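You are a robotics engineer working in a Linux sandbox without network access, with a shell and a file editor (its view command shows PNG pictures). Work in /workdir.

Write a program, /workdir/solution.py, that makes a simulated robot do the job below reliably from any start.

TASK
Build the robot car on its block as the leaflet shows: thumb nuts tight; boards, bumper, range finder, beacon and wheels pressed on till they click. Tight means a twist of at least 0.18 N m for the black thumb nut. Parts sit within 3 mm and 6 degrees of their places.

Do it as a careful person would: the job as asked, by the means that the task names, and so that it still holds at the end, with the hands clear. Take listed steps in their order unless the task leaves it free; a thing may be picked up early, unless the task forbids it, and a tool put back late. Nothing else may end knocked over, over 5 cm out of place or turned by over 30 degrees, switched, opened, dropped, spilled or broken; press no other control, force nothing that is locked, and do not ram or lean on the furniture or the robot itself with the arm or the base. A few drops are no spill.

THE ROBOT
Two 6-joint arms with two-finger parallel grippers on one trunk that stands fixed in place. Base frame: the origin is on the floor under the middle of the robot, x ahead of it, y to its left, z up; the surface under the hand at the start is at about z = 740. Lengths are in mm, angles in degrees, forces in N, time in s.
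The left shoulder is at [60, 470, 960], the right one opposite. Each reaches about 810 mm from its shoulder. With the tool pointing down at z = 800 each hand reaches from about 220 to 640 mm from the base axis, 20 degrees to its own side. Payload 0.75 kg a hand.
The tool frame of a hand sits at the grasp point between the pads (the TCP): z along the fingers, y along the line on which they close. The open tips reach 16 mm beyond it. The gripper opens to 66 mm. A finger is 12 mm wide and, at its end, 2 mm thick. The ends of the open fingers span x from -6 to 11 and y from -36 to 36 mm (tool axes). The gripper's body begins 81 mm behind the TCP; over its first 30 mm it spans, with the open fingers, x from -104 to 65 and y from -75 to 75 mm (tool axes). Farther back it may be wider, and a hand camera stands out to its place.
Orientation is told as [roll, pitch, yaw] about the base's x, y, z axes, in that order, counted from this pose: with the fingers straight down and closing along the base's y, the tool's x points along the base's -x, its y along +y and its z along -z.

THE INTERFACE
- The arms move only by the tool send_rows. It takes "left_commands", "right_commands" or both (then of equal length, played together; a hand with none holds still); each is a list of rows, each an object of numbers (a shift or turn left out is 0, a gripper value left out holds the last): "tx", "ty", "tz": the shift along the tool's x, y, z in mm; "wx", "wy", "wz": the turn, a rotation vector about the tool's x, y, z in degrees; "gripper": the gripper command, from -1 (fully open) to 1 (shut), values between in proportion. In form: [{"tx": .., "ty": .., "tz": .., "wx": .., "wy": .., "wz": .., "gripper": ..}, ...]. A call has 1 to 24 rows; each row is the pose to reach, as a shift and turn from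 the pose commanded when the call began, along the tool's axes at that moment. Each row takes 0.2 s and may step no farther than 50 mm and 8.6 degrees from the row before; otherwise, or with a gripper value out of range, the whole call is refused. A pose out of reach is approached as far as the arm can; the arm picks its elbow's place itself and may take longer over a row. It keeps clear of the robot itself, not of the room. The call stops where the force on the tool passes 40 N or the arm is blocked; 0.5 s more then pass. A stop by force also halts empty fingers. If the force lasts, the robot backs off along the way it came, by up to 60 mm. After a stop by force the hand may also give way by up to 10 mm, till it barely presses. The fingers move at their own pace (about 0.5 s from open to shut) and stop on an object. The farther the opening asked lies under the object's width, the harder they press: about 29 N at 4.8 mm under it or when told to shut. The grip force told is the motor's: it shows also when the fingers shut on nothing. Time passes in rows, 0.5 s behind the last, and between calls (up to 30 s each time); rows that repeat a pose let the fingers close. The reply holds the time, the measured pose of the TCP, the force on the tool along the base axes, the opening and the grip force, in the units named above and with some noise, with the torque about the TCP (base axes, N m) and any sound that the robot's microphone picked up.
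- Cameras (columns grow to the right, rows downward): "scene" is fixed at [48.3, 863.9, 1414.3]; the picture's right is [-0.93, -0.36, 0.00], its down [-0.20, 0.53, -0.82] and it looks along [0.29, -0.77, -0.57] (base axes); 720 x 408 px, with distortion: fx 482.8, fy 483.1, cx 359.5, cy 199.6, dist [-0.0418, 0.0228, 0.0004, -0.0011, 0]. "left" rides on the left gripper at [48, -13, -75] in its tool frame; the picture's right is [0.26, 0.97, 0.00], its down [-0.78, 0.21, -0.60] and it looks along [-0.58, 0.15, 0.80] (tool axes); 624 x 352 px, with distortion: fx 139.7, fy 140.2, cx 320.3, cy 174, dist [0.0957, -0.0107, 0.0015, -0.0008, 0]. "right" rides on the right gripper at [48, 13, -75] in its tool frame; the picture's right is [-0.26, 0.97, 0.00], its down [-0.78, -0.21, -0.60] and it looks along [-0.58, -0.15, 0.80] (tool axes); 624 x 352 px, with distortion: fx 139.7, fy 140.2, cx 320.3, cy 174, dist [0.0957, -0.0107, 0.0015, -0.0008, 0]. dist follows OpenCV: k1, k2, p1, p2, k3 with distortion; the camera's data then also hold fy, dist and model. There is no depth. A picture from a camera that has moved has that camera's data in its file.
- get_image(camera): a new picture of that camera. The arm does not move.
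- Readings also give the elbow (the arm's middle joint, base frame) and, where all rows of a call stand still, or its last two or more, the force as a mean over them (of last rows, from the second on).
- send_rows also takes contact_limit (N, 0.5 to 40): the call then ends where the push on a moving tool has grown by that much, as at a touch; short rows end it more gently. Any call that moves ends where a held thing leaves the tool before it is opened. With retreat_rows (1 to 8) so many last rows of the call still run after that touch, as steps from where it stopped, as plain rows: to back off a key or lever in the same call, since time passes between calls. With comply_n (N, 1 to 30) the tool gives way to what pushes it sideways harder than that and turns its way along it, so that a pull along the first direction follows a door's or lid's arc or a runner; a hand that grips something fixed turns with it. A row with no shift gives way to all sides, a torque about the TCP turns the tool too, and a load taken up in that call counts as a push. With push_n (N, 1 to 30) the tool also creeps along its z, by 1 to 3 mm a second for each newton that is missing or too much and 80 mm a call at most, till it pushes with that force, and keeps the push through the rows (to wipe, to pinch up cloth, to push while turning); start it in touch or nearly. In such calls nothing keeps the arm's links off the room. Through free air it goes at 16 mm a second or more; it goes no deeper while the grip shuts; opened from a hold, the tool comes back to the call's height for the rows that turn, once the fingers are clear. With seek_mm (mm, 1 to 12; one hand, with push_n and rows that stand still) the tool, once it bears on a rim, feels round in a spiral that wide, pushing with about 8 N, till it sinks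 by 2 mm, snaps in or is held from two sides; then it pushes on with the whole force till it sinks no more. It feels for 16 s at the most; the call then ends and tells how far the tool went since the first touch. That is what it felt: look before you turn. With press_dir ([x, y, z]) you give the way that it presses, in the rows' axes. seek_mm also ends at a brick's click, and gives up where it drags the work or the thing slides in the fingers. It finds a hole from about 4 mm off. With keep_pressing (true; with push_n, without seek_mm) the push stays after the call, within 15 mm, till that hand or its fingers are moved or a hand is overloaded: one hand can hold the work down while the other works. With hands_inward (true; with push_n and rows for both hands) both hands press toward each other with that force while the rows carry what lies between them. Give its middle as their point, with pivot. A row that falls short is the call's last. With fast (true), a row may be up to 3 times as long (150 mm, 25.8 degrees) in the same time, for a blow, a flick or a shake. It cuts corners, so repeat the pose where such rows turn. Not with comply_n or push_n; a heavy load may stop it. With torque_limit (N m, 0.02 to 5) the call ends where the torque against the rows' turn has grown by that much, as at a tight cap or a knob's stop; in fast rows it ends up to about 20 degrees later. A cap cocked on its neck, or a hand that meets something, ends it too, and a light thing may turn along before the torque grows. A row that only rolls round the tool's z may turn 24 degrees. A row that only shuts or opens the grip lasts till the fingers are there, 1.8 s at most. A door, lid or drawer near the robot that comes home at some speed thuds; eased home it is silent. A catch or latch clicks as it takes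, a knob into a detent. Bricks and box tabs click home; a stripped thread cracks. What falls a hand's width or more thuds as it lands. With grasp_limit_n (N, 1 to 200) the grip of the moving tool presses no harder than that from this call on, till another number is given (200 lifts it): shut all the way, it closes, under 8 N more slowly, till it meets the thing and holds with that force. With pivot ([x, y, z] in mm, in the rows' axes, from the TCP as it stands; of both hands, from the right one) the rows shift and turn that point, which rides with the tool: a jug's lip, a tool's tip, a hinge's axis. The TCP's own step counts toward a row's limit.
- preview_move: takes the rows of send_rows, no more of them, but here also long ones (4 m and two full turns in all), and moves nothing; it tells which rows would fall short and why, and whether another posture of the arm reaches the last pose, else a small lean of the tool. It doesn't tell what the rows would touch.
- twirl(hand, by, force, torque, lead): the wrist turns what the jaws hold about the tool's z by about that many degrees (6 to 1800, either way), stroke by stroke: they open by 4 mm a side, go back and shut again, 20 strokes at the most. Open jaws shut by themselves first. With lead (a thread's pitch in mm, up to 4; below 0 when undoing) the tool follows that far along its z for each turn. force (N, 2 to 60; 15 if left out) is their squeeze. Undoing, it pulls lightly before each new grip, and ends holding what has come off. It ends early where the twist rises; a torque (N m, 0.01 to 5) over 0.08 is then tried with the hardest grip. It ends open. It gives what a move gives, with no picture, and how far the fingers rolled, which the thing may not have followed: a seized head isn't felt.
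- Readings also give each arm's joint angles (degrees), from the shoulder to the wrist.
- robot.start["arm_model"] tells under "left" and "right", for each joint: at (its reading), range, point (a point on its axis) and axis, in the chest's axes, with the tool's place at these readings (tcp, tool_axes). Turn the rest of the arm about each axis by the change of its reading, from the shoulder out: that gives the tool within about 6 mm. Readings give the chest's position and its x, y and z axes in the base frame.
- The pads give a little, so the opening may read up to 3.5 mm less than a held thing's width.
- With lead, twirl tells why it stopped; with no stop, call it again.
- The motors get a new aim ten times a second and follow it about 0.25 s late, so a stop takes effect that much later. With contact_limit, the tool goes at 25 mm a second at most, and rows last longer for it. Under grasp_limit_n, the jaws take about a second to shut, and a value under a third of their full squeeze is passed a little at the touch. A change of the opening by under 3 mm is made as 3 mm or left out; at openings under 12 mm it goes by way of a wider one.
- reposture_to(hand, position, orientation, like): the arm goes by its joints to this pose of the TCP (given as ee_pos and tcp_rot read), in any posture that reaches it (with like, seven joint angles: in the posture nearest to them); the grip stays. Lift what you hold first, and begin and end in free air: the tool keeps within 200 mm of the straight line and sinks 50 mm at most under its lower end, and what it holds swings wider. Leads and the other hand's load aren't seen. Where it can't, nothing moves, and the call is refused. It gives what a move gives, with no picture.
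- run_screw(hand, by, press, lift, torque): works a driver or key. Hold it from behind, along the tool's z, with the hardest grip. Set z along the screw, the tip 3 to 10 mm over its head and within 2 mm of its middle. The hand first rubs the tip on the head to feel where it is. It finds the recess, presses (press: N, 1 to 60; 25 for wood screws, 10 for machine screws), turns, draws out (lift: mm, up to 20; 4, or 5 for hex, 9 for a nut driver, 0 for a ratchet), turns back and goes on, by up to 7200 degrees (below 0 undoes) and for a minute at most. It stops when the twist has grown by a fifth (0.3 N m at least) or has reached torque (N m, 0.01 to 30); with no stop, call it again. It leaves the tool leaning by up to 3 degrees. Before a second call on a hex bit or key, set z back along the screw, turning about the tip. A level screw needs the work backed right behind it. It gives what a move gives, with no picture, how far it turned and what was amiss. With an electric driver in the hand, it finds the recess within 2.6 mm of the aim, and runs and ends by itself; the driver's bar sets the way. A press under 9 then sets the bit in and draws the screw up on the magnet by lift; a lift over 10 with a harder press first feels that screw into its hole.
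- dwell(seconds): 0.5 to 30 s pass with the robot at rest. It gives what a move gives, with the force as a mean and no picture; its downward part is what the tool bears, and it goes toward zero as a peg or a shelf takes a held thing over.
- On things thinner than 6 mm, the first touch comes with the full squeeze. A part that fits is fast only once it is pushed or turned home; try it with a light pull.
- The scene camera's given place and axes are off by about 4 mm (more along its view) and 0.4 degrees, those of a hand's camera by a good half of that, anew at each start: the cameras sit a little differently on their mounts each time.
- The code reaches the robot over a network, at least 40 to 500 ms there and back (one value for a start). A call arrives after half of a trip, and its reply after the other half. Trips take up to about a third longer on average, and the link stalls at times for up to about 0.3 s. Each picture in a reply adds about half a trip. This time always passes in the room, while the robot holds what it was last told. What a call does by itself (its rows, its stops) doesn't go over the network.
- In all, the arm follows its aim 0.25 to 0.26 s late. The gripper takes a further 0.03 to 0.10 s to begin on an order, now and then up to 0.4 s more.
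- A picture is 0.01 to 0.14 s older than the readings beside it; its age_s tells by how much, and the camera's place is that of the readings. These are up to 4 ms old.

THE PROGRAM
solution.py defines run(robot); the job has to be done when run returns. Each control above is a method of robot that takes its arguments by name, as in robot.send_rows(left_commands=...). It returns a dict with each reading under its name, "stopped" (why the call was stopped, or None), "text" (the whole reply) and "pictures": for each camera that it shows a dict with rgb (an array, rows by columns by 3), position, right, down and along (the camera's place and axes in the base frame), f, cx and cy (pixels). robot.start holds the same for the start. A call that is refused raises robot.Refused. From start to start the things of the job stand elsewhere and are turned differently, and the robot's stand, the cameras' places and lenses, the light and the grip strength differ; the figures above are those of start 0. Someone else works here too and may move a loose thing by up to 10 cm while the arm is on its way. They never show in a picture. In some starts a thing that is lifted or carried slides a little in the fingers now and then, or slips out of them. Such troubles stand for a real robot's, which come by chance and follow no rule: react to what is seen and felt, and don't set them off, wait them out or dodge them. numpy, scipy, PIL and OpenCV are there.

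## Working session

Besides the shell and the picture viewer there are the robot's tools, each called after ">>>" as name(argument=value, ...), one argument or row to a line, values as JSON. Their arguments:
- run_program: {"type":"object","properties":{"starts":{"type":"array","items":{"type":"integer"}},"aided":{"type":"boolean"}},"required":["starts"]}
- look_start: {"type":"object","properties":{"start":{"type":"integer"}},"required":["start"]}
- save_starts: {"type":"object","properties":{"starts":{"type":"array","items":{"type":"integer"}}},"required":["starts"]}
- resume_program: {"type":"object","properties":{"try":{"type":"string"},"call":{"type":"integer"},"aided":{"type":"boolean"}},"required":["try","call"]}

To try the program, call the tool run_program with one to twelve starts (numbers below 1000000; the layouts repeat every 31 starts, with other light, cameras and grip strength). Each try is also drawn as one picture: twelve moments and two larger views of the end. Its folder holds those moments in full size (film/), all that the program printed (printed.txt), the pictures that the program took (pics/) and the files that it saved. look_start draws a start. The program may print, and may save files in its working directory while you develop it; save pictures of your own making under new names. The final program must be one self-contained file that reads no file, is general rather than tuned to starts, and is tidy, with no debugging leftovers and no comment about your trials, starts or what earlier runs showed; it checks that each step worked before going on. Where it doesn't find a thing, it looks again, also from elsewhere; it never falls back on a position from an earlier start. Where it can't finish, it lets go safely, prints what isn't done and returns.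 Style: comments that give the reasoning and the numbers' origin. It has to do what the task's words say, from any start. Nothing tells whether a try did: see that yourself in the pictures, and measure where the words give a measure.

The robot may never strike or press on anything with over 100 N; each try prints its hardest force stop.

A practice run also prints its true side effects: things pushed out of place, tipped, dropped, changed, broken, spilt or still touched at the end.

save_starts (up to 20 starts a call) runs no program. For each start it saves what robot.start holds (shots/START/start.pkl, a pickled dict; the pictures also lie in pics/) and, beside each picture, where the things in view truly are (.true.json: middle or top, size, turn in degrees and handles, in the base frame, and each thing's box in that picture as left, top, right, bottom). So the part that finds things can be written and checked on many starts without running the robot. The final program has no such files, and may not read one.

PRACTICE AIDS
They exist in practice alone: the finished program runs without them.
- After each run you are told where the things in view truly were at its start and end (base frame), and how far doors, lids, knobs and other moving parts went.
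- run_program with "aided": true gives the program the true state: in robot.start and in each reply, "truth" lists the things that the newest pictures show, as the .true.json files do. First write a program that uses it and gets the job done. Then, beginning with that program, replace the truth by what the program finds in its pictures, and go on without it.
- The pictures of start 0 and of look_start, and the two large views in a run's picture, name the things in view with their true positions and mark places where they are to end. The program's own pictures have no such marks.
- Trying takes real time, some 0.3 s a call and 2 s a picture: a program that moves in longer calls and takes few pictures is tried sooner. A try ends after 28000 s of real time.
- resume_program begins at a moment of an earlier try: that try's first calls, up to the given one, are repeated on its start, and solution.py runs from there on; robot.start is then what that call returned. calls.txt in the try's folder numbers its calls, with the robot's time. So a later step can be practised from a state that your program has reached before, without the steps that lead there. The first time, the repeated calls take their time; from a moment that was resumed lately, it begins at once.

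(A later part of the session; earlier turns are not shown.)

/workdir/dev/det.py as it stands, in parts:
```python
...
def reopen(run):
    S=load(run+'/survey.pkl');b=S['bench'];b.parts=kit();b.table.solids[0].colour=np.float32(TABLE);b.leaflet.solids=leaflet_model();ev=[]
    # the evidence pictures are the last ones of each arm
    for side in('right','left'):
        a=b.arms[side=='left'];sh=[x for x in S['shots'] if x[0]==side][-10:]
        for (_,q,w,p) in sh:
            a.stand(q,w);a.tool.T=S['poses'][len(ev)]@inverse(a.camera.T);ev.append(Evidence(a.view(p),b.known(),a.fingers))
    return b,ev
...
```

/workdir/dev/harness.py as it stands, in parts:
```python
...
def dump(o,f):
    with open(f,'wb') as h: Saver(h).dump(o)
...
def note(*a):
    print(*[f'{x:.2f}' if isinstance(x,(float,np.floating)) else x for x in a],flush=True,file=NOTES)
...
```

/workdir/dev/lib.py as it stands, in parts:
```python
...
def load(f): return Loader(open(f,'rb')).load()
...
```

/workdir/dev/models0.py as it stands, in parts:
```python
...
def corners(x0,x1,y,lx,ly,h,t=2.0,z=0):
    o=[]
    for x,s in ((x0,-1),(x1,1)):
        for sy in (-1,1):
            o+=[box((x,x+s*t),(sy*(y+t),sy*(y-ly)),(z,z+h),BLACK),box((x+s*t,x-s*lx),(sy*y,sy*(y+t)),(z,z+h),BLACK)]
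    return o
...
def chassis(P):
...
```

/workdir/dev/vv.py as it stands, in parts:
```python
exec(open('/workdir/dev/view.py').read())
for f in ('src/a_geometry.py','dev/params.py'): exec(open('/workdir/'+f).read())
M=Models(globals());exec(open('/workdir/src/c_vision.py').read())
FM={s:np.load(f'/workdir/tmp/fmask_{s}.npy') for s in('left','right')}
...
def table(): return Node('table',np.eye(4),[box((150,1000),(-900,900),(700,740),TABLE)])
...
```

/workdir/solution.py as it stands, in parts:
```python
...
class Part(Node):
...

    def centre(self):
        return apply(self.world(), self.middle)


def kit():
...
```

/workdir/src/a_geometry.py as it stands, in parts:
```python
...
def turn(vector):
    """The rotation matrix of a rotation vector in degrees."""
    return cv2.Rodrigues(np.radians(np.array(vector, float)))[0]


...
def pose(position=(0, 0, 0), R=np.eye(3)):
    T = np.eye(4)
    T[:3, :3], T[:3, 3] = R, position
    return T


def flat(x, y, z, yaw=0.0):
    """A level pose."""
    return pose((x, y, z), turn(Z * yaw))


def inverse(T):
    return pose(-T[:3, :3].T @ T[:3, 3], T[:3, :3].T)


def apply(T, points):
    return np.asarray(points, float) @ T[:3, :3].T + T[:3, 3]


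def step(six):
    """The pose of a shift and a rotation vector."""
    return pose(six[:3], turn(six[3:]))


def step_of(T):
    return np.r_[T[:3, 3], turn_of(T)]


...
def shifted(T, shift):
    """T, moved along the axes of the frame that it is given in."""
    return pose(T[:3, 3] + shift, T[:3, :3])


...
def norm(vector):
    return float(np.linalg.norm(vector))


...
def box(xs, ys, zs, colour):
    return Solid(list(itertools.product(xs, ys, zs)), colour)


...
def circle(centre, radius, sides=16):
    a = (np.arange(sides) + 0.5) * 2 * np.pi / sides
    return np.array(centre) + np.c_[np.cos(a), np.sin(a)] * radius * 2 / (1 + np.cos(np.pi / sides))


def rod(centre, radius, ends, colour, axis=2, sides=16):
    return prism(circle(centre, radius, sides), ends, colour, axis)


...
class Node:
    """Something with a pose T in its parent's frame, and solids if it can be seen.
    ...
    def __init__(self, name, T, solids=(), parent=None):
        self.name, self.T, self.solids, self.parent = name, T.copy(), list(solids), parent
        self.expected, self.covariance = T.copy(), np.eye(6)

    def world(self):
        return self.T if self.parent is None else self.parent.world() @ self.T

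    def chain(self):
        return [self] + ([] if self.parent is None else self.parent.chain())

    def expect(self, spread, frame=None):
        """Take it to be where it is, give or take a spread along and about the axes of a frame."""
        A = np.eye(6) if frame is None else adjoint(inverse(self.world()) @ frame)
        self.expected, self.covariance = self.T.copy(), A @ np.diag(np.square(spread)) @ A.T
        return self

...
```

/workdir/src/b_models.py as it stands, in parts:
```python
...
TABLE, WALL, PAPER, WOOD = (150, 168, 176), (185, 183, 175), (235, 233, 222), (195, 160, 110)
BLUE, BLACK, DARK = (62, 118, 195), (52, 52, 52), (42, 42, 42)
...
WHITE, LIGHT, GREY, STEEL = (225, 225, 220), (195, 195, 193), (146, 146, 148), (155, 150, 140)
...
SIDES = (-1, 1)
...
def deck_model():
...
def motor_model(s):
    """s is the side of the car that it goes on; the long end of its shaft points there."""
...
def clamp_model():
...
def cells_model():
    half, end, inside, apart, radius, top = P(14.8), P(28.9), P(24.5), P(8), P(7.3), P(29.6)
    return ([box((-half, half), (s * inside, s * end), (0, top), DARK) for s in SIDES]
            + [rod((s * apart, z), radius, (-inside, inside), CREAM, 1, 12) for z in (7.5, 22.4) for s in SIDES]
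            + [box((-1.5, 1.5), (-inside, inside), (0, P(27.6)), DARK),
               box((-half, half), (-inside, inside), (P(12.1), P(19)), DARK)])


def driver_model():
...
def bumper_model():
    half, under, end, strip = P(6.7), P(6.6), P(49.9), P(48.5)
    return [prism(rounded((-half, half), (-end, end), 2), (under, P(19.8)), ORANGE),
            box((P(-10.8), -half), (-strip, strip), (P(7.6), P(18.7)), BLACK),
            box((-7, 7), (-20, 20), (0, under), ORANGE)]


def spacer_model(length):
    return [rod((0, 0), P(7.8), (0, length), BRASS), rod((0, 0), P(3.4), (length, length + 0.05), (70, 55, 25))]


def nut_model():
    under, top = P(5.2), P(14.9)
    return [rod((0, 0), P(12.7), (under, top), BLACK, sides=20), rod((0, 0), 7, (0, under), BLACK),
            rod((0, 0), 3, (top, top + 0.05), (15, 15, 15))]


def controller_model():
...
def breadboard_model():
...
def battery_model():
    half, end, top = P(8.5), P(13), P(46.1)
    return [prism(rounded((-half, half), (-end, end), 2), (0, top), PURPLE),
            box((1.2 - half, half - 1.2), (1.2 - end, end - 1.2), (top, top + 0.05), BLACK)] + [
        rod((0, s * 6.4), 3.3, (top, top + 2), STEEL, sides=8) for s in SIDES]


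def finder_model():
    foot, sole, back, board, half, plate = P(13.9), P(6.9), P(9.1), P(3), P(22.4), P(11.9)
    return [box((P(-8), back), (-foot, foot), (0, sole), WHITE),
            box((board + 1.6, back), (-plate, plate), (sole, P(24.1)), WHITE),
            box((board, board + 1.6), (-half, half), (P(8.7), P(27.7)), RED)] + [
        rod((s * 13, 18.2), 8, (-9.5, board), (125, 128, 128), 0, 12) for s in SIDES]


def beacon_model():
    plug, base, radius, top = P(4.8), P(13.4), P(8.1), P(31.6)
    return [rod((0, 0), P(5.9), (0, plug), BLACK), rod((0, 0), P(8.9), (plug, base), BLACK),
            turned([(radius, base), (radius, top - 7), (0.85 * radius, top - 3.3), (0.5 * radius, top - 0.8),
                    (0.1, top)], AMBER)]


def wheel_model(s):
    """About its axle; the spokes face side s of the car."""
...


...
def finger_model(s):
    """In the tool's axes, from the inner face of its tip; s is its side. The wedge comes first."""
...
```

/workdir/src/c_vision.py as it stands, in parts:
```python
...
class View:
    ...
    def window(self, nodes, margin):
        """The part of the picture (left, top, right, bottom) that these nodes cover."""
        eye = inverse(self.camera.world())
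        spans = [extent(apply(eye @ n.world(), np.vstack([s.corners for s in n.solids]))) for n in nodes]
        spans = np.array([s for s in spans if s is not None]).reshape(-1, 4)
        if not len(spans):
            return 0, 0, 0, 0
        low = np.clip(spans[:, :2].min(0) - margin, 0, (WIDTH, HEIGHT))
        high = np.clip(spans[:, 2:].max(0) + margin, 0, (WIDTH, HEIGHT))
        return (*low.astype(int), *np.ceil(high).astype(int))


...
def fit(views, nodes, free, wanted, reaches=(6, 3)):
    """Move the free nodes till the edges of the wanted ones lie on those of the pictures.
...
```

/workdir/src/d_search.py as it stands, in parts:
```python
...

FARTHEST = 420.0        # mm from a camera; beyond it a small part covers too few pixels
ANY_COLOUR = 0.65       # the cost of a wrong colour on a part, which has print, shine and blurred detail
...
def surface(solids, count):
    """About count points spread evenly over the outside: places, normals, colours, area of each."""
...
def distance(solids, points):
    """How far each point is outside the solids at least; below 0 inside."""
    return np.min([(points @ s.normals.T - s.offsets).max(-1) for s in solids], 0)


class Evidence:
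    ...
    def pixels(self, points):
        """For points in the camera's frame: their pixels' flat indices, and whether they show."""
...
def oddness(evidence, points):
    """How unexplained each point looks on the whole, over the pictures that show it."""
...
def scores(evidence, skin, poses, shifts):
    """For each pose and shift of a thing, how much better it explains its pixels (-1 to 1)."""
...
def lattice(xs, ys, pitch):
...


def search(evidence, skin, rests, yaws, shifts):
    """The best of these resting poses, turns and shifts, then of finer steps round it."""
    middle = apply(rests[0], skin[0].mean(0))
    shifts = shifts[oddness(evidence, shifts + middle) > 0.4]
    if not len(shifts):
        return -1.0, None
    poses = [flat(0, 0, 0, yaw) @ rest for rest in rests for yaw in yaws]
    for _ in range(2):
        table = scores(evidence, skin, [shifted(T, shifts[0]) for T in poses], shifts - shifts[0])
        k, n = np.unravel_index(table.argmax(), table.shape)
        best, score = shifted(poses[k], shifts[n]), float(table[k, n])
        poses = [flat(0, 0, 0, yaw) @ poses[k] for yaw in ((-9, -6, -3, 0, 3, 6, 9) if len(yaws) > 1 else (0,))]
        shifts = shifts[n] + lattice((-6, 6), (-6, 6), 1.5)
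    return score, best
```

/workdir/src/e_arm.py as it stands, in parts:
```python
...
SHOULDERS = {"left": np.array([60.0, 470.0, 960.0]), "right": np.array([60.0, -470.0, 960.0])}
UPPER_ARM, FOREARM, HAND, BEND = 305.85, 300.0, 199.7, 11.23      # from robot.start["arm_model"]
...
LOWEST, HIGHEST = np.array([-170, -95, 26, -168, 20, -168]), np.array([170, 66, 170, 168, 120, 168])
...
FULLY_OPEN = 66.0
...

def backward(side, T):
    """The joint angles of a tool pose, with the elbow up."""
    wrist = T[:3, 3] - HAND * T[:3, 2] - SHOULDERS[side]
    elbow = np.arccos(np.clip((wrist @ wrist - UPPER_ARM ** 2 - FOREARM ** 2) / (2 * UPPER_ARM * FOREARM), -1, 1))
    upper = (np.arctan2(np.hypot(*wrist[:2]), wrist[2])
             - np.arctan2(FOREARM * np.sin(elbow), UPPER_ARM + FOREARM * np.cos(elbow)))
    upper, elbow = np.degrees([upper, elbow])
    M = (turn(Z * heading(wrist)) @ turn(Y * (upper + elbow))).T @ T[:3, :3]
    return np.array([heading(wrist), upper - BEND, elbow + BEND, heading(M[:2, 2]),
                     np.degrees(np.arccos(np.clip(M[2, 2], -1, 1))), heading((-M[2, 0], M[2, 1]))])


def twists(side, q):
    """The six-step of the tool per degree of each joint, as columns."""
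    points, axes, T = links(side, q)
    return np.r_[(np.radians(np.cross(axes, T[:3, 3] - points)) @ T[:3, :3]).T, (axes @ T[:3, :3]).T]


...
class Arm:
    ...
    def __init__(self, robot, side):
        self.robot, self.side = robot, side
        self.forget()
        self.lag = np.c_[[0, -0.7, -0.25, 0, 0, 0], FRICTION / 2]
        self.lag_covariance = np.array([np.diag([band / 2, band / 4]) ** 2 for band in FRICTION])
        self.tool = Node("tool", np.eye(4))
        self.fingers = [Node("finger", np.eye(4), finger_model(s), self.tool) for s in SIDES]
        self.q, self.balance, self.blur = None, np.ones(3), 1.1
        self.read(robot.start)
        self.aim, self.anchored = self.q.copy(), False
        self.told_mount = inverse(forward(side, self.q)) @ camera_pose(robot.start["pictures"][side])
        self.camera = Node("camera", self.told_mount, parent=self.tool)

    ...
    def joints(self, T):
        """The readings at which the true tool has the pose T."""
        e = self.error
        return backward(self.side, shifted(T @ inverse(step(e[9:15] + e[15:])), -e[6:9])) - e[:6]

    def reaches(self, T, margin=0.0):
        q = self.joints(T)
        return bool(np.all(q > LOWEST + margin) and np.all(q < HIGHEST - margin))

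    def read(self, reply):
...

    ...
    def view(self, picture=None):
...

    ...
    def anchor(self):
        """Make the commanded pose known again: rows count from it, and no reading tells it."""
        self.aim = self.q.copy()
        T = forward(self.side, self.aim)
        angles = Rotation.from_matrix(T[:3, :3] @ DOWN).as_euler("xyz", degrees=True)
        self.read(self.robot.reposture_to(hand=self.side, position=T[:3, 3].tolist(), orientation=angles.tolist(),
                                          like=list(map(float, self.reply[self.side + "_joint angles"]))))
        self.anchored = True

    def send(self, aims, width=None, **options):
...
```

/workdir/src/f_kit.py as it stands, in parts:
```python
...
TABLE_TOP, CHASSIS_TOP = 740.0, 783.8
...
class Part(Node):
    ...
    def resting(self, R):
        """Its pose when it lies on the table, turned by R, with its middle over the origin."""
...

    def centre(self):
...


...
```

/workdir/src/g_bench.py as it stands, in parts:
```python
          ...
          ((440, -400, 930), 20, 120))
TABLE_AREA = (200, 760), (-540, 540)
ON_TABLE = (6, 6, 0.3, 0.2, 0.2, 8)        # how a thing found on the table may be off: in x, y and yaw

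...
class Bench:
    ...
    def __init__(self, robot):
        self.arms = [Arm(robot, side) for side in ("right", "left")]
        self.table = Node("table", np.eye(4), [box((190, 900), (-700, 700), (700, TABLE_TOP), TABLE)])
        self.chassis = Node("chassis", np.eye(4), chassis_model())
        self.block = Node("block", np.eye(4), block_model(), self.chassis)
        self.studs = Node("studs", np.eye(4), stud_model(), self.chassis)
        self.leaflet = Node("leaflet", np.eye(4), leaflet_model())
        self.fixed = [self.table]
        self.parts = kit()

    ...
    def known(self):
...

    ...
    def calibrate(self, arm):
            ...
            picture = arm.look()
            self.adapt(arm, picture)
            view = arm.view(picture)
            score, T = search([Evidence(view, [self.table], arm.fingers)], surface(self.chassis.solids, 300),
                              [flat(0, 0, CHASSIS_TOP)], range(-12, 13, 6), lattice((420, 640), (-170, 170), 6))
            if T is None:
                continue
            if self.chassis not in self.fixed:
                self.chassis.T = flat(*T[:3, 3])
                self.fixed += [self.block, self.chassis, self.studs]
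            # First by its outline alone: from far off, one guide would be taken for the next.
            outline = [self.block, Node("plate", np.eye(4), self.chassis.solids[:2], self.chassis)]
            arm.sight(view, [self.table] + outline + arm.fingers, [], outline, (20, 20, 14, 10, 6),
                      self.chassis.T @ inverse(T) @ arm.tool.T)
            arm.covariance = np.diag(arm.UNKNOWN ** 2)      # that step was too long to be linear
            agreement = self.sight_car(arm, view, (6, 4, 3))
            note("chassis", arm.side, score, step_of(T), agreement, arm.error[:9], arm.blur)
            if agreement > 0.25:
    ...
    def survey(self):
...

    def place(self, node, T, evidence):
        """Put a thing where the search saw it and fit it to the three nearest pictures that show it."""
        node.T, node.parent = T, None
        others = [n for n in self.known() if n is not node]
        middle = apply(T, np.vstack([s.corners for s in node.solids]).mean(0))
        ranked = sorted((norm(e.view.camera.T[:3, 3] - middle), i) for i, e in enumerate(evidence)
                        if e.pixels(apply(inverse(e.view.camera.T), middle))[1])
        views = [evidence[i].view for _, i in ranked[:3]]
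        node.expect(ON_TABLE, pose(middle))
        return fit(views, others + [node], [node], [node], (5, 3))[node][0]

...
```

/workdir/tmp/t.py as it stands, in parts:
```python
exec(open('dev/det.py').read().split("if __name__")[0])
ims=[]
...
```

View /workdir/tmp/a.png

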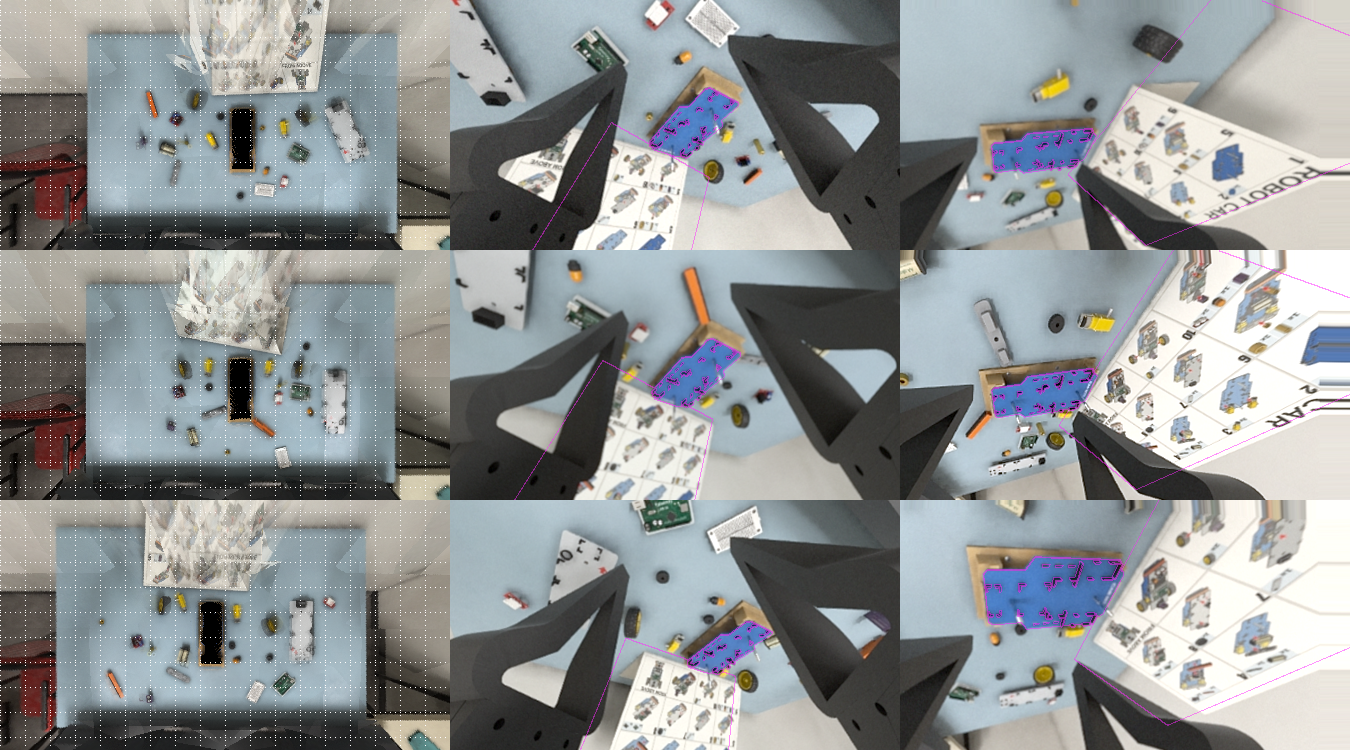

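```bash
cd /workdir; python - <<'E'
s=open('src/g_bench.py').read()
i=s.index('    def place(self, node, T, evidence):')
s=s[:i]+'''    def fit_on_table(self, node, T, evidence, reaches=(5, 3), count=3):
        """Put a thing where a search saw it and fit it to the nearest pictures that show it."""
        node.T, node.parent = T, None
        middle = apply(T, np.vstack([s.corners for s in node.solids]).mean(0))
        showing = [e.view for e in evidence if e.pixels(apply(inverse(e.view.camera.T), middle))[1]]
        views = sorted(showing, key=lambda view: norm(view.camera.T[:3, 3] - middle))[:count]
        node.expect(ON_TABLE, pose(middle))
        return fit(views, [n for n in self.known() if n is not node] + [node], [node], [node], reaches)[node][0]

    def explain(self, node, evidence):
        for e in evidence:
            e.explain(self.known(), e.view.window([node], 4))

    def find_leaflet(self, evidence):
        """Its lower edge is a line with bare table before it and at its ends, and none behind it."""
        cells = lattice((540, 900), (-540, 540), 6)
        odd = oddness(evidence, cells + Z * (TABLE_TOP + 2)).reshape(61, -1)
        behind = lattice((6, 30), (-204, 204), 12)
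        bare = np.vstack([lattice((-18, -6), (-204, 204), 12), lattice((0, 12), (-246, -222), 6),
                          lattice((0, 12), (222, 246), 6)])
        shifts, best = lattice((620, 800), (-240, 240), 6), (0.3, None)
        for yaw in range(-24, 25, 2):
            at = [((shifts[:, None] + apply(flat(0, 0, 0, yaw), p) - cells[0]) / 6 + 0.5).astype(int) for p in (behind, bare)]
            inside, outside = (odd[i[..., 0].clip(0, 60), i[..., 1]].mean(1) for i in at)
            k = (inside - outside).argmax()
            best = max(best, (inside[k] - outside[k], flat(*shifts[k, :2], TABLE_TOP, yaw)), key=lambda b: b[0])
        if best[1] is not None:
            agreement = self.fit_on_table(self.leaflet, best[1], evidence, (10, 6, 4), 5)
            note("leaflet", best[0], agreement, step_of(best[1]), step_of(self.leaflet.T))
            self.fixed.append(self.leaflet)
            self.explain(self.leaflet, evidence)

    def guess(self, part, evidence, shifts):
        """Search for a part; returns its score and pose."""
        upright = part.period == 0 and (part.lying @ part.axis)[2] > 0.9
        return search(evidence, part.skin, [part.resting(part.lying)], [0] if upright else range(0, part.period or 360, 15), shifts)

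    def confirm(self, part, T, evidence):
        """Fit a guess, and the same turned end for end. The part counts as found if its edges agree."""
        middle, fits = pose(apply(T, part.middle)), []
        for yaw in (0, 180) if part.period == 360 else (0,):
            agreement = self.fit_on_table(part, middle @ flat(0, 0, 0, yaw) @ inverse(middle) @ T, evidence)
            fits.append((agreement, part.T))
        part.agreement, part.T = max(fits, key=lambda f: f[0])
        part.found = part.agreement > AGREES
        if part.found:
            self.explain(part, evidence)
        return part.found

    def find_all(self, evidence):
        """What explains the most comes first, so that no small part is seen in a corner of a big one."""
        self.find_leaflet(evidence)
        shifts = {part: lattice(*TABLE_AREA, 5) + Y * self.chassis.T[1, 3] for part in self.parts}
        guesses, tries = {}, dict.fromkeys(self.parts, 4)
        while wanted := [p for p in self.parts if not p.found and tries[p]]:
            for part in wanted:
                if part not in guesses:
                    guesses[part] = self.guess(part, evidence, shifts[part])
            part = max(wanted, key=lambda p: (guesses[p][0] - 0.15) * p.size)
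            part.score, T = guesses.pop(part)
            tries[part] -= 1
            if T is None:
                tries[part] = 0
            elif self.confirm(part, T, evidence):
                guesses = {p: g for p, g in guesses.items() if g[1] is None
                           or norm(apply(g[1], p.middle) - part.centre()) > (p.size + part.size) / 2}
            else:
                note("not", part.name, part.score, part.agreement, T[:3, 3])
                shifts[part] = shifts[part][np.linalg.norm((shifts[part] - apply(T, part.middle))[:, :2], axis=1) > 20]
        for kind in ("motor", "wheel"):                       # each lies on the side that it goes on
            left, right = self.part("left " + kind), self.part("right " + kind)
            if left.found and right.found and left.centre()[1] < right.centre()[1]:
                left.T, right.T = right.T, left.T
'''
s=s.replace("TABLE_AREA = (200, 760), (-540, 540)\n","TABLE_AREA = (200, 800), (-580, 580)       # y from the chassis, which stands in the table's middle\nAGREES = 0.2            # edges of the right model agree by 0.3 to 0.8, those of a wrong one by about 0.1\n")
s=s.replace("[box((190, 900), (-700, 700), (700, TABLE_TOP), TABLE)]","[box((190, 920), (-620, 620), (700, TABLE_TOP), TABLE)]")
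s=s.replace("                self.chassis.T = flat(*T[:3, 3])\n","                self.chassis.T, self.table.T = flat(*T[:3, 3]), flat(0, T[1, 3], 0)\n")
open('src/g_bench.py','w').write(s)
s=open('dev/det.py').read()
s=s.replace("b.table.solids[0].colour=np.float32(TABLE);","b.table.solids=[box((190,920),(-620,620),(700,740),TABLE)];b.table.T=flat(0,b.chassis.T[1,3],0);")
open('dev/det.py','w').write(s)
E
(python dev/det.py runs/011_start0 runs/012_start{1,2} > tmp/o1.txt 2>&1 &  python dev/det.py runs/012_start{3,5,6} > tmp/o2.txt 2>&1; wait); cat tmp/o1.txt tmp/o2.txt
```

```text
leaflet 0.87 0.28 [704.  66. 740.   0.   0.   0.] [709.04  71.46 740.27  -0.04   0.06   0.34]
33s 0 lemot 63/38 4 2°|rimot 62/41 6 -2°|cepac 59/48 5 0°|mocla 52/40 5 0°|bu 79/57 4 -1°|drboa 48/48 4 -0°|lospa 66/61 4|shspa 57/34 5|de 63/56 5 -0°|frnut 69/74 4|renut 62/68 4|coboa 43/44 6 -0°|br 78/48 3 -180°|ba 56/50 5 -2°|be 60/57 (392,-115)|rafin 59/54 (258,-161)|lewhe 67/55 5|riwhe 68/56 5
leaflet 0.81 0.29 [668. -18. 740.   0.   0. -10.] [670.11 -21.08 740.33  -0.17   0.13 -10.24]
33s 1 lemot 59/36 1 1°|rimot 62/36 1 -2°|cepac 58/50 1 0°|mocla 50/30 1 0°|bu 68/56 1 0°|drboa 45/32 0 0°|lospa 69/41 1|shspa 66/58 0|de 58/61 1 -0°|frnut 77/71 0|renut 59/78 1|coboa 49/56 1 0°|br 64/55 1 -0°|ba 53/59 1 -1°|be 57/62 (424,-328)|rafin 56/58 (480,-195)|lewhe 68/50 1|riwhe 67/56 1
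leaflet 0.81 0.27 [680. -90. 740.   0.   0.   6.] [684.51 -86.47 740.41   0.33   0.08   6.54]
27s 2 lemot 63/33 2 1°|rimot 59/32 2 -2°|cepac 54/42 2 -0°|mocla 52/45 2 -0°|bu 68/57 3 -0°|drboa 49/43 3 -0°|lospa 66/54 2|shspa 60/36 3|de 63/63 2 0°|frnut 73/69 2|renut 73/73 2|coboa 40/60 2 -0°|br 57/59 2 -0°|ba 50/59 2 -3°|be 70/58 (618,-50)|rafin 54/63 (279,-123)|lewhe 72/56 3|riwhe 61/52 3
leaflet 0.82 0.28 [ 674. -162.  740.    0.    0.    2.] [ 679.19 -155.67  740.32    0.53   -0.1     2.69]
26s 3 lemot 62/36 1 1°|rimot 64/41 1 -1°|cepac 59/45 2 1°|mocla 49/44 1 1°|bu 67/55 1 0°|drboa 49/39 1 -1°|lospa 69/58 1|shspa 69/44 1|de 57/64 1 0°|frnut 67/73 1|renut 53/81 1|coboa 49/47 1 -0°|br 76/63 0 -0°|ba 49/56 2 -1°|be 59/64 (387,-146)|rafin 53/59 (343,-218)|lewhe 68/54 1|riwhe 64/51 2
leaflet 0.81 0.26 [698. 120. 740.   0.   0.  -2.] [699.52 117.25 740.33  -0.65  -0.1   -3.9 ]
not rear nut 0.59 0.01 [194. 318. 740.]
not rear nut 0.58 0.02 [194.  302.5 740. ]
not rear nut 0.59 0.05 [194. 278. 740.]
not rear nut 0.59 0.00 [194. 187. 740.]
34s 5 lemot 63/37 1 2°|rimot 61/29 0 -1°|cepac 66/53 0 -0°|mocla 53/49 1 -0°|bu 54/55 1 0°|drboa 47/42 0 -1°|lospa 65/42 0|shspa 64/59 (560,486)|de 65/62 1 -0°|frnut 75/72 1|renut 59/0 346|coboa 46/59 1 -0°|br 76/50 1 -0°|ba 43/47 0 -1°|be 61/57 (412,-52)|rafin 60/57 1|lewhe 71/53 0|riwhe 65/57 1
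leaflet 0.81 0.24 [716.  72. 740.   0.   0.   2.] [717.72  72.85 740.28  -0.63  -0.37   2.1 ]
29s 6 lemot 60/34 3 2°|rimot 63/37 2 -1°|cepac 62/53 2 0°|mocla 57/44 3 -0°|bu 71/59 3 0°|drboa 49/49 3 -1°|lospa 61/64 3|shspa 73/48 3|de 66/62 4 -0°|frnut 58/65 4|renut 54/65 3|coboa 48/48 4 0°|br 74/54 3 -0°|ba 57/63 3 -1°|be 64/66 (525,-235)|rafin 58/63 (344,-132)|lewhe 69/62 3|riwhe 65/61 4
```

```bash
cd /workdir
python - <<'E'
s=open('src/d_search.py').read()
i=s.index('def search(')
s=s[:i]+'''def search(evidence, skin, rests, yaws, shifts):
    """The best of these resting poses, turns and shifts, then of finer steps round it."""
    points = apply(rests[0], skin[0])
    middle = points.mean(0)
    shifts = shifts[oddness(evidence, shifts + middle) > 0.4]
    if not len(shifts):
        return -1.0, None
    # A thing has table round it; a patch of something large and unknown has not.
    ring = np.c_[circle(middle[:2], np.linalg.norm(points - middle, axis=1).max() + 10, 12), np.full(12, TABLE_TOP)]
    crowded = oddness(evidence, (shifts[:, None] + ring).reshape(-1, 3)).reshape(-1, 12).mean(1)
    poses = [flat(0, 0, 0, yaw) @ rest for rest in rests for yaw in yaws]
    for _ in range(2):
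        table = scores(evidence, skin, [shifted(T, shifts[0]) for T in poses], shifts - shifts[0]) - 0.3 * crowded
        k, n = np.unravel_index(table.argmax(), table.shape)
        best, score, crowded = shifted(poses[k], shifts[n]), float(table[k, n]), np.ravel(crowded)[n % np.size(crowded)]
        poses = [flat(0, 0, 0, yaw) @ poses[k] for yaw in ((-9, -6, -3, 0, 3, 6, 9) if len(yaws) > 1 else (0,))]
        shifts = shifts[n] + lattice((-6, 6), (-6, 6), 1.5)
    return score, best
'''
s=s.replace("FARTHEST = 420.0 ","TABLE_TOP = 740.0\nFARTHEST = 420.0 ")
s=s.replace('''    return np.min([(points @ s.normals.T - s.offsets).max(-1) for s in solids], 0)
''','''    beyond = np.vstack([s.normals for s in solids]) @ points.T - np.concatenate([s.offsets for s in solids])[:, None]
    return np.maximum.reduceat(beyond, np.cumsum([0] + [len(s.offsets) for s in solids[:-1]])).min(0)
''')
open('src/d_search.py','w').write(s)

s=open('src/a_geometry.py').read()
s=s.replace("""        self.expected, self.covariance = T.copy(), np.eye(6)
""","""        self.expected, self.covariance = T.copy(), np.eye(6)
        self.corners = np.vstack([s.corners for s in self.solids] or [np.zeros(3)])
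        self.low, self.high = self.corners.min(0), self.corners.max(0)
        self.middle = (self.low + self.high) / 2
""").replace("""    def chain(self):""","""    def centre(self):
        return apply(self.world(), self.middle)

    def chain(self):""")
open('src/a_geometry.py','w').write(s)
s=open('src/c_vision.py').read()
s=s.replace("np.vstack([s.corners for s in n.solids])","n.corners");open('src/c_vision.py','w').write(s)
s=open('src/g_bench.py').read()
s=s.replace("np.vstack([s.corners for s in node.solids]).mean(0)","node.middle");open('src/g_bench.py','w').write(s)

s=open('src/e_arm.py').read()
i=s.index('def backward(');j=s.index('def twists(')
s=s[:i]+'''def backward(side, T):
    """The joint angles of a tool pose, or of an array of them, with the elbow up."""
    x, y, z = np.moveaxis(T[..., :3, 3] - HAND * T[..., :3, 2] - SHOULDERS[side], -1, 0)
    elbow = np.arccos(np.clip((x * x + y * y + z * z - UPPER_ARM ** 2 - FOREARM ** 2) / (2 * UPPER_ARM * FOREARM), -1, 1))
    upper = np.arctan2(np.hypot(x, y), z) - np.arctan2(FOREARM * np.sin(elbow), UPPER_ARM + FOREARM * np.cos(elbow))
    waist = np.arctan2(y, x)
    cw, sw, cp, sp = np.cos(waist), np.sin(waist), np.cos(upper + elbow), np.sin(upper + elbow)
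    under, beside, along = (np.stack(v, -1) for v in ((cw * cp, sw * cp, -sp), (-sw, cw, 0 * cw), (cw * sp, sw * sp, cp)))
    tool = np.einsum("...i,...ij->j...", along, T[..., :3, :3])
    roll = np.arctan2((beside * T[..., :3, 2]).sum(-1), (under * T[..., :3, 2]).sum(-1))
    q = np.stack([waist, upper, elbow, roll, np.arccos(np.clip(tool[2], -1, 1)), np.arctan2(tool[1], -tool[0])], -1)
    return np.degrees(q) + (0, -BEND, BEND, 0, 0, 0)


'''+s[j:]
s=s.replace("return backward(self.side, shifted(T @ inverse(step(e[9:15] + e[15:])), -e[6:9])) - e[:6]","return backward(self.side, pose(-e[6:9]) @ T @ inverse(step(e[9:15] + e[15:]))) - e[:6]")
s=s.replace('''        q = self.joints(T)
        return bool(np.all(q > LOWEST + margin) and np.all(q < HIGHEST - margin))
''','''        q = self.joints(T)
        return np.all((q > LOWEST + margin) & (q < HIGHEST - margin), -1)
''')
s=s.replace("self.aim, self.anchored = self.q.copy(), False\n        self.told","self.aim, self.held = self.q.copy(), None\n        self.told")
s=s.replace("        self.anchored = True\n","").replace("self.aim, self.anchored = self.q.copy(), False","self.aim = self.q.copy()")
open('src/e_arm.py','w').write(s)
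E
cat > src/f_kit.py <<'E'


# ----------------------------------------------------------------------------------------------
# The parts: their places in the car and where they can be gripped.
# ----------------------------------------------------------------------------------------------

CHASSIS_TOP = 783.8
DECK_TOP = 44.5
ON_BACK = turn(Y * -90)
PINCH = np.array([2.6, 0.0, 14.0])      # the middle of the fingertips' faces, in the tool's axes


class Grip:
    """A pose of the tool in a part's frame, the width held there and the opening to come with."""

    def __init__(self, T, width, spare, cost):
        self.T, self.width, self.opening, self.cost = T, width, min(width + spare, FULLY_OPEN), cost


def pinches(axis, width, places, spare=14.0, cost=0.0):
    """All grips that close along an axis on one of these places; the first place is the best."""
    grips = []
    for place, y, angle in itertools.product(places, (axis, -axis), range(0, 360, 6)):
        z = turn(axis * angle) @ (Y if axis[2] else Z)
        R = np.c_[np.cross(y, z), y, z]
        grips.append(Grip(pose(place - R @ PINCH, R), width, spare, cost + 0.04 * norm(np.subtract(place, places[0]))))
    return grips


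class Part(Node):
    """seat is its place on the chassis, and entry how far above that it meets its guides or stud.
    It looks the same every period degrees about its axis (0: it is round). lying is how it is
    turned when it lies on the table as it came, on a stand if it is raised."""

    def __init__(self, name, solids, seat, entry, grips, period=360, axis=Z, clicks=False, lying=np.eye(3), raised=0.0):
        super().__init__(name, np.eye(4), solids)
        self.seat, self.entry, self.grips, self.period, self.axis = flat(*seat), entry, grips, period, axis
        self.clicks, self.lying, self.raised = clicks, lying, raised
        self.skin = surface(solids, 90)
        self.size = np.sqrt(self.skin[3] * len(self.skin[0]))
        self.found = self.fitted = False

    def resting(self, R):
        """Its pose when it lies on the table, turned by R, with its middle over the origin."""
        return pose((*-(R @ self.middle)[:2], TABLE_TOP + self.raised - (self.corners @ R[2]).min()), R)

    def twins(self, T):
        return [T @ pose(R=turn(self.axis * angle)) for angle in range(0, 360, self.period or 12)]


def spread(xs, ys, zs):
    return list(itertools.product(xs, ys, zs))


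def kit():
    """In the leaflet's order."""
    motor = pinches(Y, 18.2, [(4, 0, 14), (9, 0, 16)]) + pinches(Z, 21.6, [(6, 0, 11)], cost=1)
    nut = pinches(Y, 25.4, [(0, 0, 10)])
    wheel = pinches(Y, 25.4, [(0, 0, 27)])
    # The deck is wider than the jaws. They take the guides at both ends of the breadboard's bay,
    # one finger in the gap of 5 mm behind the rear one.
    deck = pinches(X, 49.8, spread([-36.3], (35.5, -35.5), (7.5, 8.5, 9.5)), spare=4.4)
    for grip in deck:
        grip.cost = 0.3 * (apply(grip.T, PINCH)[2] - 7.5)
    return [
        Part("left motor", motor_model(1), (57.65, 42, 0), 8, motor),
        Part("right motor", motor_model(-1), (57.65, -42, 0), 8, motor),
        Part("cell pack", cells_model(), (5, 0, 0), 9, pinches(X, 29.6, spread([0], (0, 10, -10), [17]))
             + pinches(Y, 57.8, [(0, 0, 17)], cost=1) + pinches(Z, 29.6, [(0, 0, 15)], cost=1), 180),
        Part("motor clamp", clamp_model(), (75, 0, 17), 40,
             pinches(X, 22.4, spread([0], (0, 12, -12, 24, -24), (5.5, 7))), 180),
        Part("bumper", bumper_model(), (-102, 0, 0), 5, pinches(X, 17.5, spread([-2], (0, 12, -12), [13]))
             + pinches(Z, 19.8, [(0, 0, 10)], cost=1), clicks=True),
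        Part("driver board", driver_model(), (-41, 0, 0), 6, pinches(X, 43, spread([0], [0], (4, 5.5)))
             + pinches(Y, 43, spread([0], [0], (4, 5.5))), clicks=True),
        Part("long spacer", spacer_model(40), (-75, 0, 0), 57, pinches(Y, 15.6, [(0, 0, 28), (0, 0, 20)]), 0),
        Part("short spacer", spacer_model(13), (75, 0, 27), 30, pinches(Y, 15.6, [(0, 0, 7.5)]), 0),
        Part("deck", deck_model(), (0, 0, 40), 17, deck, raised=20),
        Part("front nut", nut_model(), (-75, 0, DECK_TOP), 12.5, nut, 0),
        Part("rear nut", nut_model(), (75, 0, DECK_TOP), 12.5, nut, 0),
        Part("controller board", controller_model(), (27.2, 0, DECK_TOP), 5,
             pinches(X, 60.6, spread([0], (0, 10, -10, 20, -20), (4.5, 6))), clicks=True),
        Part("breadboard", breadboard_model(), (-35.85, 0, DECK_TOP), 5,
             pinches(X, 44, spread([0], (0, 6, -6, 12, -12), (5.5, 7))), clicks=True),
        Part("battery", battery_model(), (101.15, 0, DECK_TOP), 18, pinches(Y, 26, [(0, 0, 32), (0, 0, 25), (0, 0, 39)])
             + pinches(X, 17, [(0, 0, 32), (0, 0, 25)]), 180),
        Part("beacon", beacon_model(), (-74.8, -30, DECK_TOP), 5, pinches(Y, 16.2, [(0, 0, 20)]), 0,
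             clicks=True, lying=ON_BACK),
        Part("range finder", finder_model(), (-103.2, 0, DECK_TOP), 5, pinches(Y, 44.8, [(2, 0, 18.2)]),
             clicks=True, lying=ON_BACK),
        Part("left wheel", wheel_model(1), (78.7, 70, 11), 7, wheel, 0, Y, clicks=True),
        Part("right wheel", wheel_model(-1), (78.7, -70, 11), 7, wheel, 0, Y, clicks=True)]
E
cat > src/h_plan.py <<'E'


# ----------------------------------------------------------------------------------------------
# Planning: which hand takes a part how, and where it is set down if one grip can't do it all.
# ----------------------------------------------------------------------------------------------

def finger_points(s):
    """Points on a finger: rings round the wedge, close together at its tip, and some on the rest."""
    wedge, *rest = finger_model(s)
    tip, waist = wedge.corners[[0, 1, 3, 2]], wedge.corners[[4, 5, 7, 6]]
    rings = [tip + (waist - tip) * share for share in (0, 0.05, 0.1, 0.17, 0.25, 0.35, 0.47, 0.6, 0.8, 1)]
    return np.vstack([ring + (np.roll(ring, 1, 0) - ring) * share for ring in rings for share in (0, 1 / 3, 2 / 3)]
                     + [surface(rest, 60)[0]] + [solid.corners for solid in rest])


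# The rail, the hand camera, the housing opposite it and the wrist, within the span that the task tells.
BODY = [box((-25, 25), (-75, 75), (-111, -81), DARK), box((25, 66), (-30, 30), (-111, -70), DARK),
        box((-104, -25), (-35, 35), (-135, -90), DARK), box((-35, 35), (-35, 35), (-240, -111), DARK)]
FINGER_POINTS = [finger_points(s) for s in SIDES]
BODY_POINTS = np.vstack([surface(BODY, 200)[0]] + [solid.corners for solid in BODY])
STEEPEST = 62.0         # degrees from upright; beyond it the rail meets the table
RELEASE = 5.0           # mm that the jaws open to let go
STANDOFF = 45.0         # mm from which the hand looks at a thing and comes in


def hand_points(opening):
    """The hand's outside, and the room each point needs: more, the farther it is from the tips."""
    points = np.vstack([p + Y * s * opening / 2 for s, p in zip(SIDES, FINGER_POINTS)] + [BODY_POINTS])
    return points, np.minimum(0.06 * (16 - points[:, 2]), 7)


def clearance(obstacles, points, margins=0.0, enough=15.0):
    """The least room between these points and the obstacles, beyond the margins."""
    margins, least = np.broadcast_to(margins, len(points)), enough
    for node in obstacles:
        p = apply(inverse(node.world()), points)
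        near = np.maximum(node.low - p, p - node.high).max(1) - margins < least
        if near.any():
            least = min(least, (distance(node.solids, p[near]) - margins[near]).min())
    return least


def backed(T, by):
    return T @ flat(0, 0, -by)


def strain(arm, tools):
    """How awkward these poses are for an arm; inf if it can't take them and rise 60 mm from them."""
    q = arm.joints(tools)
    lean = np.degrees(np.arccos(np.clip(-tools[..., 2, 2], -1, 1)))
    room = np.minimum(q - LOWEST, HIGHEST - q).min(-1)
    cost = (lean / 45) ** 2 + np.maximum(1 - room / 25, 0) ** 2 * 2 + (q[..., 5] / 250) ** 2
    return np.where((lean < STEEPEST) & (room > 3) & arm.reaches(flat(0, 0, 60) @ tools), cost, np.inf)


class Leg:
    """One hand carries a part, held by a grip, from one pose to another."""

    def __init__(self, arm, grip, start, end, last):
        self.arm, self.grip, self.start, self.end, self.last = arm, grip, start, end, last


def cheapest(arms, part, stops, goals, obstacles):
    """The first leg of the cheapest chain of up to three from where the part is to one of the goals.

    cost holds a row for each pose of the part and a column for each hand and grip. Room for the
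    hand is dear to work out, so it is only added where the cheapest chain passes.
    """
    starts = part.twins(part.world())
    poses = np.array(starts + stops + goals)
    kind = np.repeat([0, 1, 2], [len(starts), len(stops), len(goals)])
    tools = poses[:, None] @ np.array([grip.T for grip in part.grips])
    outline = hand_points(30)[0]
    outline = outline[ConvexHull(outline).vertices]
    above = (tools[..., 2, :3] @ outline.T).min(-1) + tools[..., 2, 3] > TABLE_TOP
    cost = np.hstack([np.where(above, strain(arm, tools), np.inf) + [grip.cost for grip in part.grips] for arm in arms])
    checked = np.zeros(tools.shape[:2], bool)
    ghost = Node("ghost", np.eye(4), part.solids)
    while True:
        total, trail, best = np.where(kind == 0, 0.0, np.inf), [], (np.inf, 0, 0)
        for depth in range(3 if stops else 1):
            taken = total[:, None] + cost
            left = taken.min(0) + cost + 3                       # each leg is a risk of its own
            trail.append((taken.argmin(0), left.argmin(1)))
            total = left.min(1)
            end = np.where(kind == 2, total, np.inf).argmin()
            best = min(best, (total[end] if kind[end] == 2 else np.inf, depth, end))
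            total[kind != 1] = np.inf
        if not np.isfinite(best[0]):
            return np.inf, None
        chain, end = [], best[2]
        for came_from, held_by in trail[best[1]::-1]:
            chain.append((came_from[held_by[end]], held_by[end], end))
            end = chain[-1][0]
        fresh = {(row, column % len(part.grips)) for a, column, b in chain for row in (a, b)
                 if not checked[row, column % len(part.grips)]}
        if not fresh:
            a, column, b = chain[-1]
            arm, grip = divmod(column, len(part.grips))
            return best[0], Leg(arms[arm], part.grips[grip], poses[a], poses[b], kind[b] == 2)
        for row, k in fresh:
            grip, ghost.T = part.grips[k], poses[row]
            points, margins = hand_points(min(grip.opening, grip.width + RELEASE) if kind[row] == 2 else grip.opening)
            swept = np.vstack([apply(backed(tools[row, k], by), points) for by in (0, 20, STANDOFF)])
            room = clearance(obstacles, swept, np.tile(margins, 3), 4.0)
            own = clearance([ghost], swept, 0.0, 4.0)
            cost[row, k::len(part.grips)] += np.inf if min(room, own) < 0.3 else 0.25 * (4 - room) + max(1.5 - own, 0)
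            checked[row, k] = True


def free_spots(part, obstacles, count=3):
    """Places on the table, near both arms, with room for the part and the fingers round it."""
    radius = norm((part.high - part.low)) / 2 + 12
    ring = np.array([(*p, TABLE_TOP + z) for r in np.arange(5, radius + 8, 8) for p in circle((0, 0), r, 24) for z in (4, 22)])
    places = lattice((270, 450), (-195, 195), 15)
    worth = np.array([clearance(obstacles, ring + place, 0.0, 40.0) for place in places])
    worth = np.where(worth > 0, worth - 0.12 * np.linalg.norm(places - (330, 0, 0), axis=1), -np.inf)
    spots = []
    while len(spots) < count and np.isfinite(worth.max()):
        spots.append(places[worth.argmax()])
        worth[np.linalg.norm(places - spots[-1], axis=1) < 60] = -np.inf
    return spots


def plan(arms, part, seat, obstacles):
    """The next leg of a part's way to its seat. obstacles[0] is the table."""
    cost, leg = cheapest(arms, part, [], part.twins(seat), obstacles)
    if cost > 9.5:                                               # two legs cost 9 or so at best
        rests = [part.world()[:3, :3]] + ([np.eye(3)] if part.world()[2, 2] < 0.7 and part.axis[2] else [])
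        stops = [flat(*spot, yaw) @ shifted(part.resting(R), -Z * part.raised) for spot in free_spots(part, obstacles[1:])
                 for R in rests for yaw in range(0, 360, 15)]
        cost, leg = cheapest(arms, part, stops, part.twins(seat), obstacles)
    return cost, leg
E
cat > tmp/t3.py <<'E'
exec(open('dev/det.py').read().split("if __name__")[0])
for run in sys.argv[1:]:
    if os.path.exists(run+'/found.pkl'): b=load(run+'/found.pkl');K=kit()
    else:
        b,ev=reopen(run)
        for n in b.fixed+[b.leaflet]+[f for a in b.arms for f in a.fingers]: Node.__init__(n,n.name,n.T,n.solids,n.parent)
        b.find_all(ev);dump(b,run+'/found.pkl');K=kit()
    for p,k in zip(b.parts,K): k.T,k.found=p.T,p.found
    b.parts=K;shanks=Node('shanks',np.eye(4),[rod((s*75,0),3.1,(0,57),LIGHT) for s in SIDES],b.chassis);o=[]
    print(run,b.chassis.T[:2,3]-np.mean([a.error[6:8] for a in b.arms],0),[p.name for p in K if not p.found])
    for p in b.parts:
        seat=b.chassis.T@p.seat;s=p.name[:2]+p.name.split()[-1][:3]+':';t=time.time()
        for i in range(4):
            c,l=plan(b.arms,p,seat,[n for n in b.known() if n is not p]+[shanks])
            if l is None: s+=' NONE';break
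            ln=[np.degrees(np.arccos(-(T@l.grip.T)[2,2].clip(-1,1))) for T in(l.start,l.end)]
            s+=f' {l.arm.side[0]}{c:.1f}({ln[0]:.0f},{ln[1]:.0f})';p.T=l.end
            if l.last: break
        p.T=seat;o.append(s+f' {time.time()-t:.0f}s')
    print(' | '.join(o))
E
(python tmp/t3.py runs/011_start0 runs/012_start{1,2} > tmp/o1.txt 2>&1 &  python tmp/t3.py runs/012_start{3,5,6} > tmp/o2.txt 2>&1; wait); cat tmp/o1.txt tmp/o2.txt | grep -v leaflet
```

```text
runs/011_start0 [508.41  46.95] []
lemot: l7.7(30,30) 0s | rimot: NONE 0s | cepac: l4.5(18,18) 0s | mocla: l9.7(42,42) 1s | bubum: l5.7(12,12) 0s | drboa: l4.8(0,0) 0s | lospa: l3.3(12,12) 0s | shspa: l5.8(30,30) 0s | dedec: r6.7(24,24) 0s | frnut: r4.3(24,24) 0s | renut: l5.0(36,36) 0s | coboa: r10.2(0,0) l6.8(18,18) 2s | brbre: r7.1(36,36) 1s | babat: l6.4(48,48) 0s | bebea: r5.2(42,48) 0s | rafin: r8.6(36,54) l3.1(6,6) 0s | lewhe: l4.5(18,18) 0s | riwhe: NONE 2s
runs/012_start1 [511.75 -49.59] []
lemot: NONE 0s | rimot: r5.3(30,30) 0s | cepac: l7.9(48,48) 0s | mocla: l14.5(12,12) r10.9(48,48) 2s | bubum: r7.7(0,0) r4.6(18,18) 1s | drboa: l9.1(0,0) r5.4(18,18) 1s | lospa: r3.2(12,12) 0s | shspa: r5.7(30,30) 0s | dedec: r5.3(0,0) 1s | frnut: l4.3(24,24) 0s | renut: r5.6(36,36) 0s | coboa: r7.1(18,18) 0s | brbre: r6.5(30,30) 1s | babat: l9.3(0,0) r6.2(42,42) 0s | bebea: r8.5(6,6) r5.3(42,48) 1s | rafin: r8.6(48,42) r3.3(6,6) 0s | lewhe: NONE 2s | riwhe: r4.7(18,18) 1s
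runs/012_start2 [514.66  49.87] []
lemot: l4.5(24,24) 0s | rimot: NONE 0s | cepac: l4.4(24,24) 0s | mocla: l9.5(42,42) 0s | bubum: l5.7(18,18) 0s | drboa: l4.6(6,6) 0s | lospa: l3.8(18,18) 0s | shspa: l7.9(36,36) 1s | dedec: r7.0(24,24) 0s | frnut: r4.3(24,24) 0s | renut: l5.2(36,36) 0s | coboa: r14.1(0,0) l10.5(48,48) 2s | brbre: r8.2(30,30) 0s | babat: l6.2(42,42) 0s | bebea: NONE 0s | rafin: r11.5(0,0) r8.5(48,42) l3.1(6,6) 1s | lewhe: l5.6(30,18) 0s | riwhe: NONE 1s
runs/012_start3 [510.9  -50.13] []
lemot: NONE 0s | rimot: r5.0(18,18) 0s | cepac: l7.2(42,42) 0s | mocla: NONE 1s | bubum: l5.1(24,24) 0s | drboa: l10.0(6,6) r5.2(18,18) 1s | lospa: l4.4(24,24) 0s | shspa: r6.0(30,30) 0s | dedec: r5.4(0,0) 0s | frnut: l5.9(36,36) 0s | renut: r5.0(36,36) 0s | coboa: r8.0(42,42) 0s | brbre: r10.7(12,12) r6.2(24,24) 4s | babat: l9.4(0,0) r6.3(42,42) 0s | bebea: r5.2(42,48) 0s | rafin: r12.1(6,6) l8.6(48,42) r3.2(12,12) 1s | lewhe: NONE 2s | riwhe: r4.5(18,30) 1s
runs/012_start5 [512.05  49.85] []
lemot: NONE 0s | rimot: NONE 0s | cepac: l5.0(18,18) 0s | mocla: l10.5(48,48) 1s | bubum: l4.5(18,18) 0s | drboa: l4.6(6,6) 0s | lospa: l3.3(12,12) 0s | shspa: l5.7(30,30) 0s | dedec: r6.8(24,24) 0s | frnut: r4.2(24,24) 0s | renut: r7.5(48,48) 0s | coboa: r10.7(48,48) 1s | brbre: r7.1(36,36) 1s | babat: l6.1(42,42) 0s | bebea: r8.8(12,0) r5.2(42,48) 1s | rafin: r8.8(48,42) l3.2(6,6) 0s | lewhe: l4.9(18,18) 1s | riwhe: NONE 1s
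runs/012_start6 [565.03  50.68] []
lemot: l11.8(36,36) l6.0(36,36) 1s | rimot: NONE 0s | cepac: l6.3(42,42) 0s | mocla: NONE 1s | bubum: NONE 1s | drboa: l6.8(12,12) 0s | lospa: l3.7(18,18) 0s | shspa: NONE 1s | dedec: NONE 1s | frnut: l4.4(24,24) 0s | renut: l6.0(42,42) 0s | coboa: r13.9(6,6) l10.0(42,42) 1s | brbre: l9.8(0,0) l6.6(24,24) 2s | babat: NONE 0s | bebea: r5.5(42,48) 0s | rafin: r10.1(36,54) l3.3(12,12) 0s | lewhe: l6.2(12,36) 1s | riwhe: NONE 0s
```

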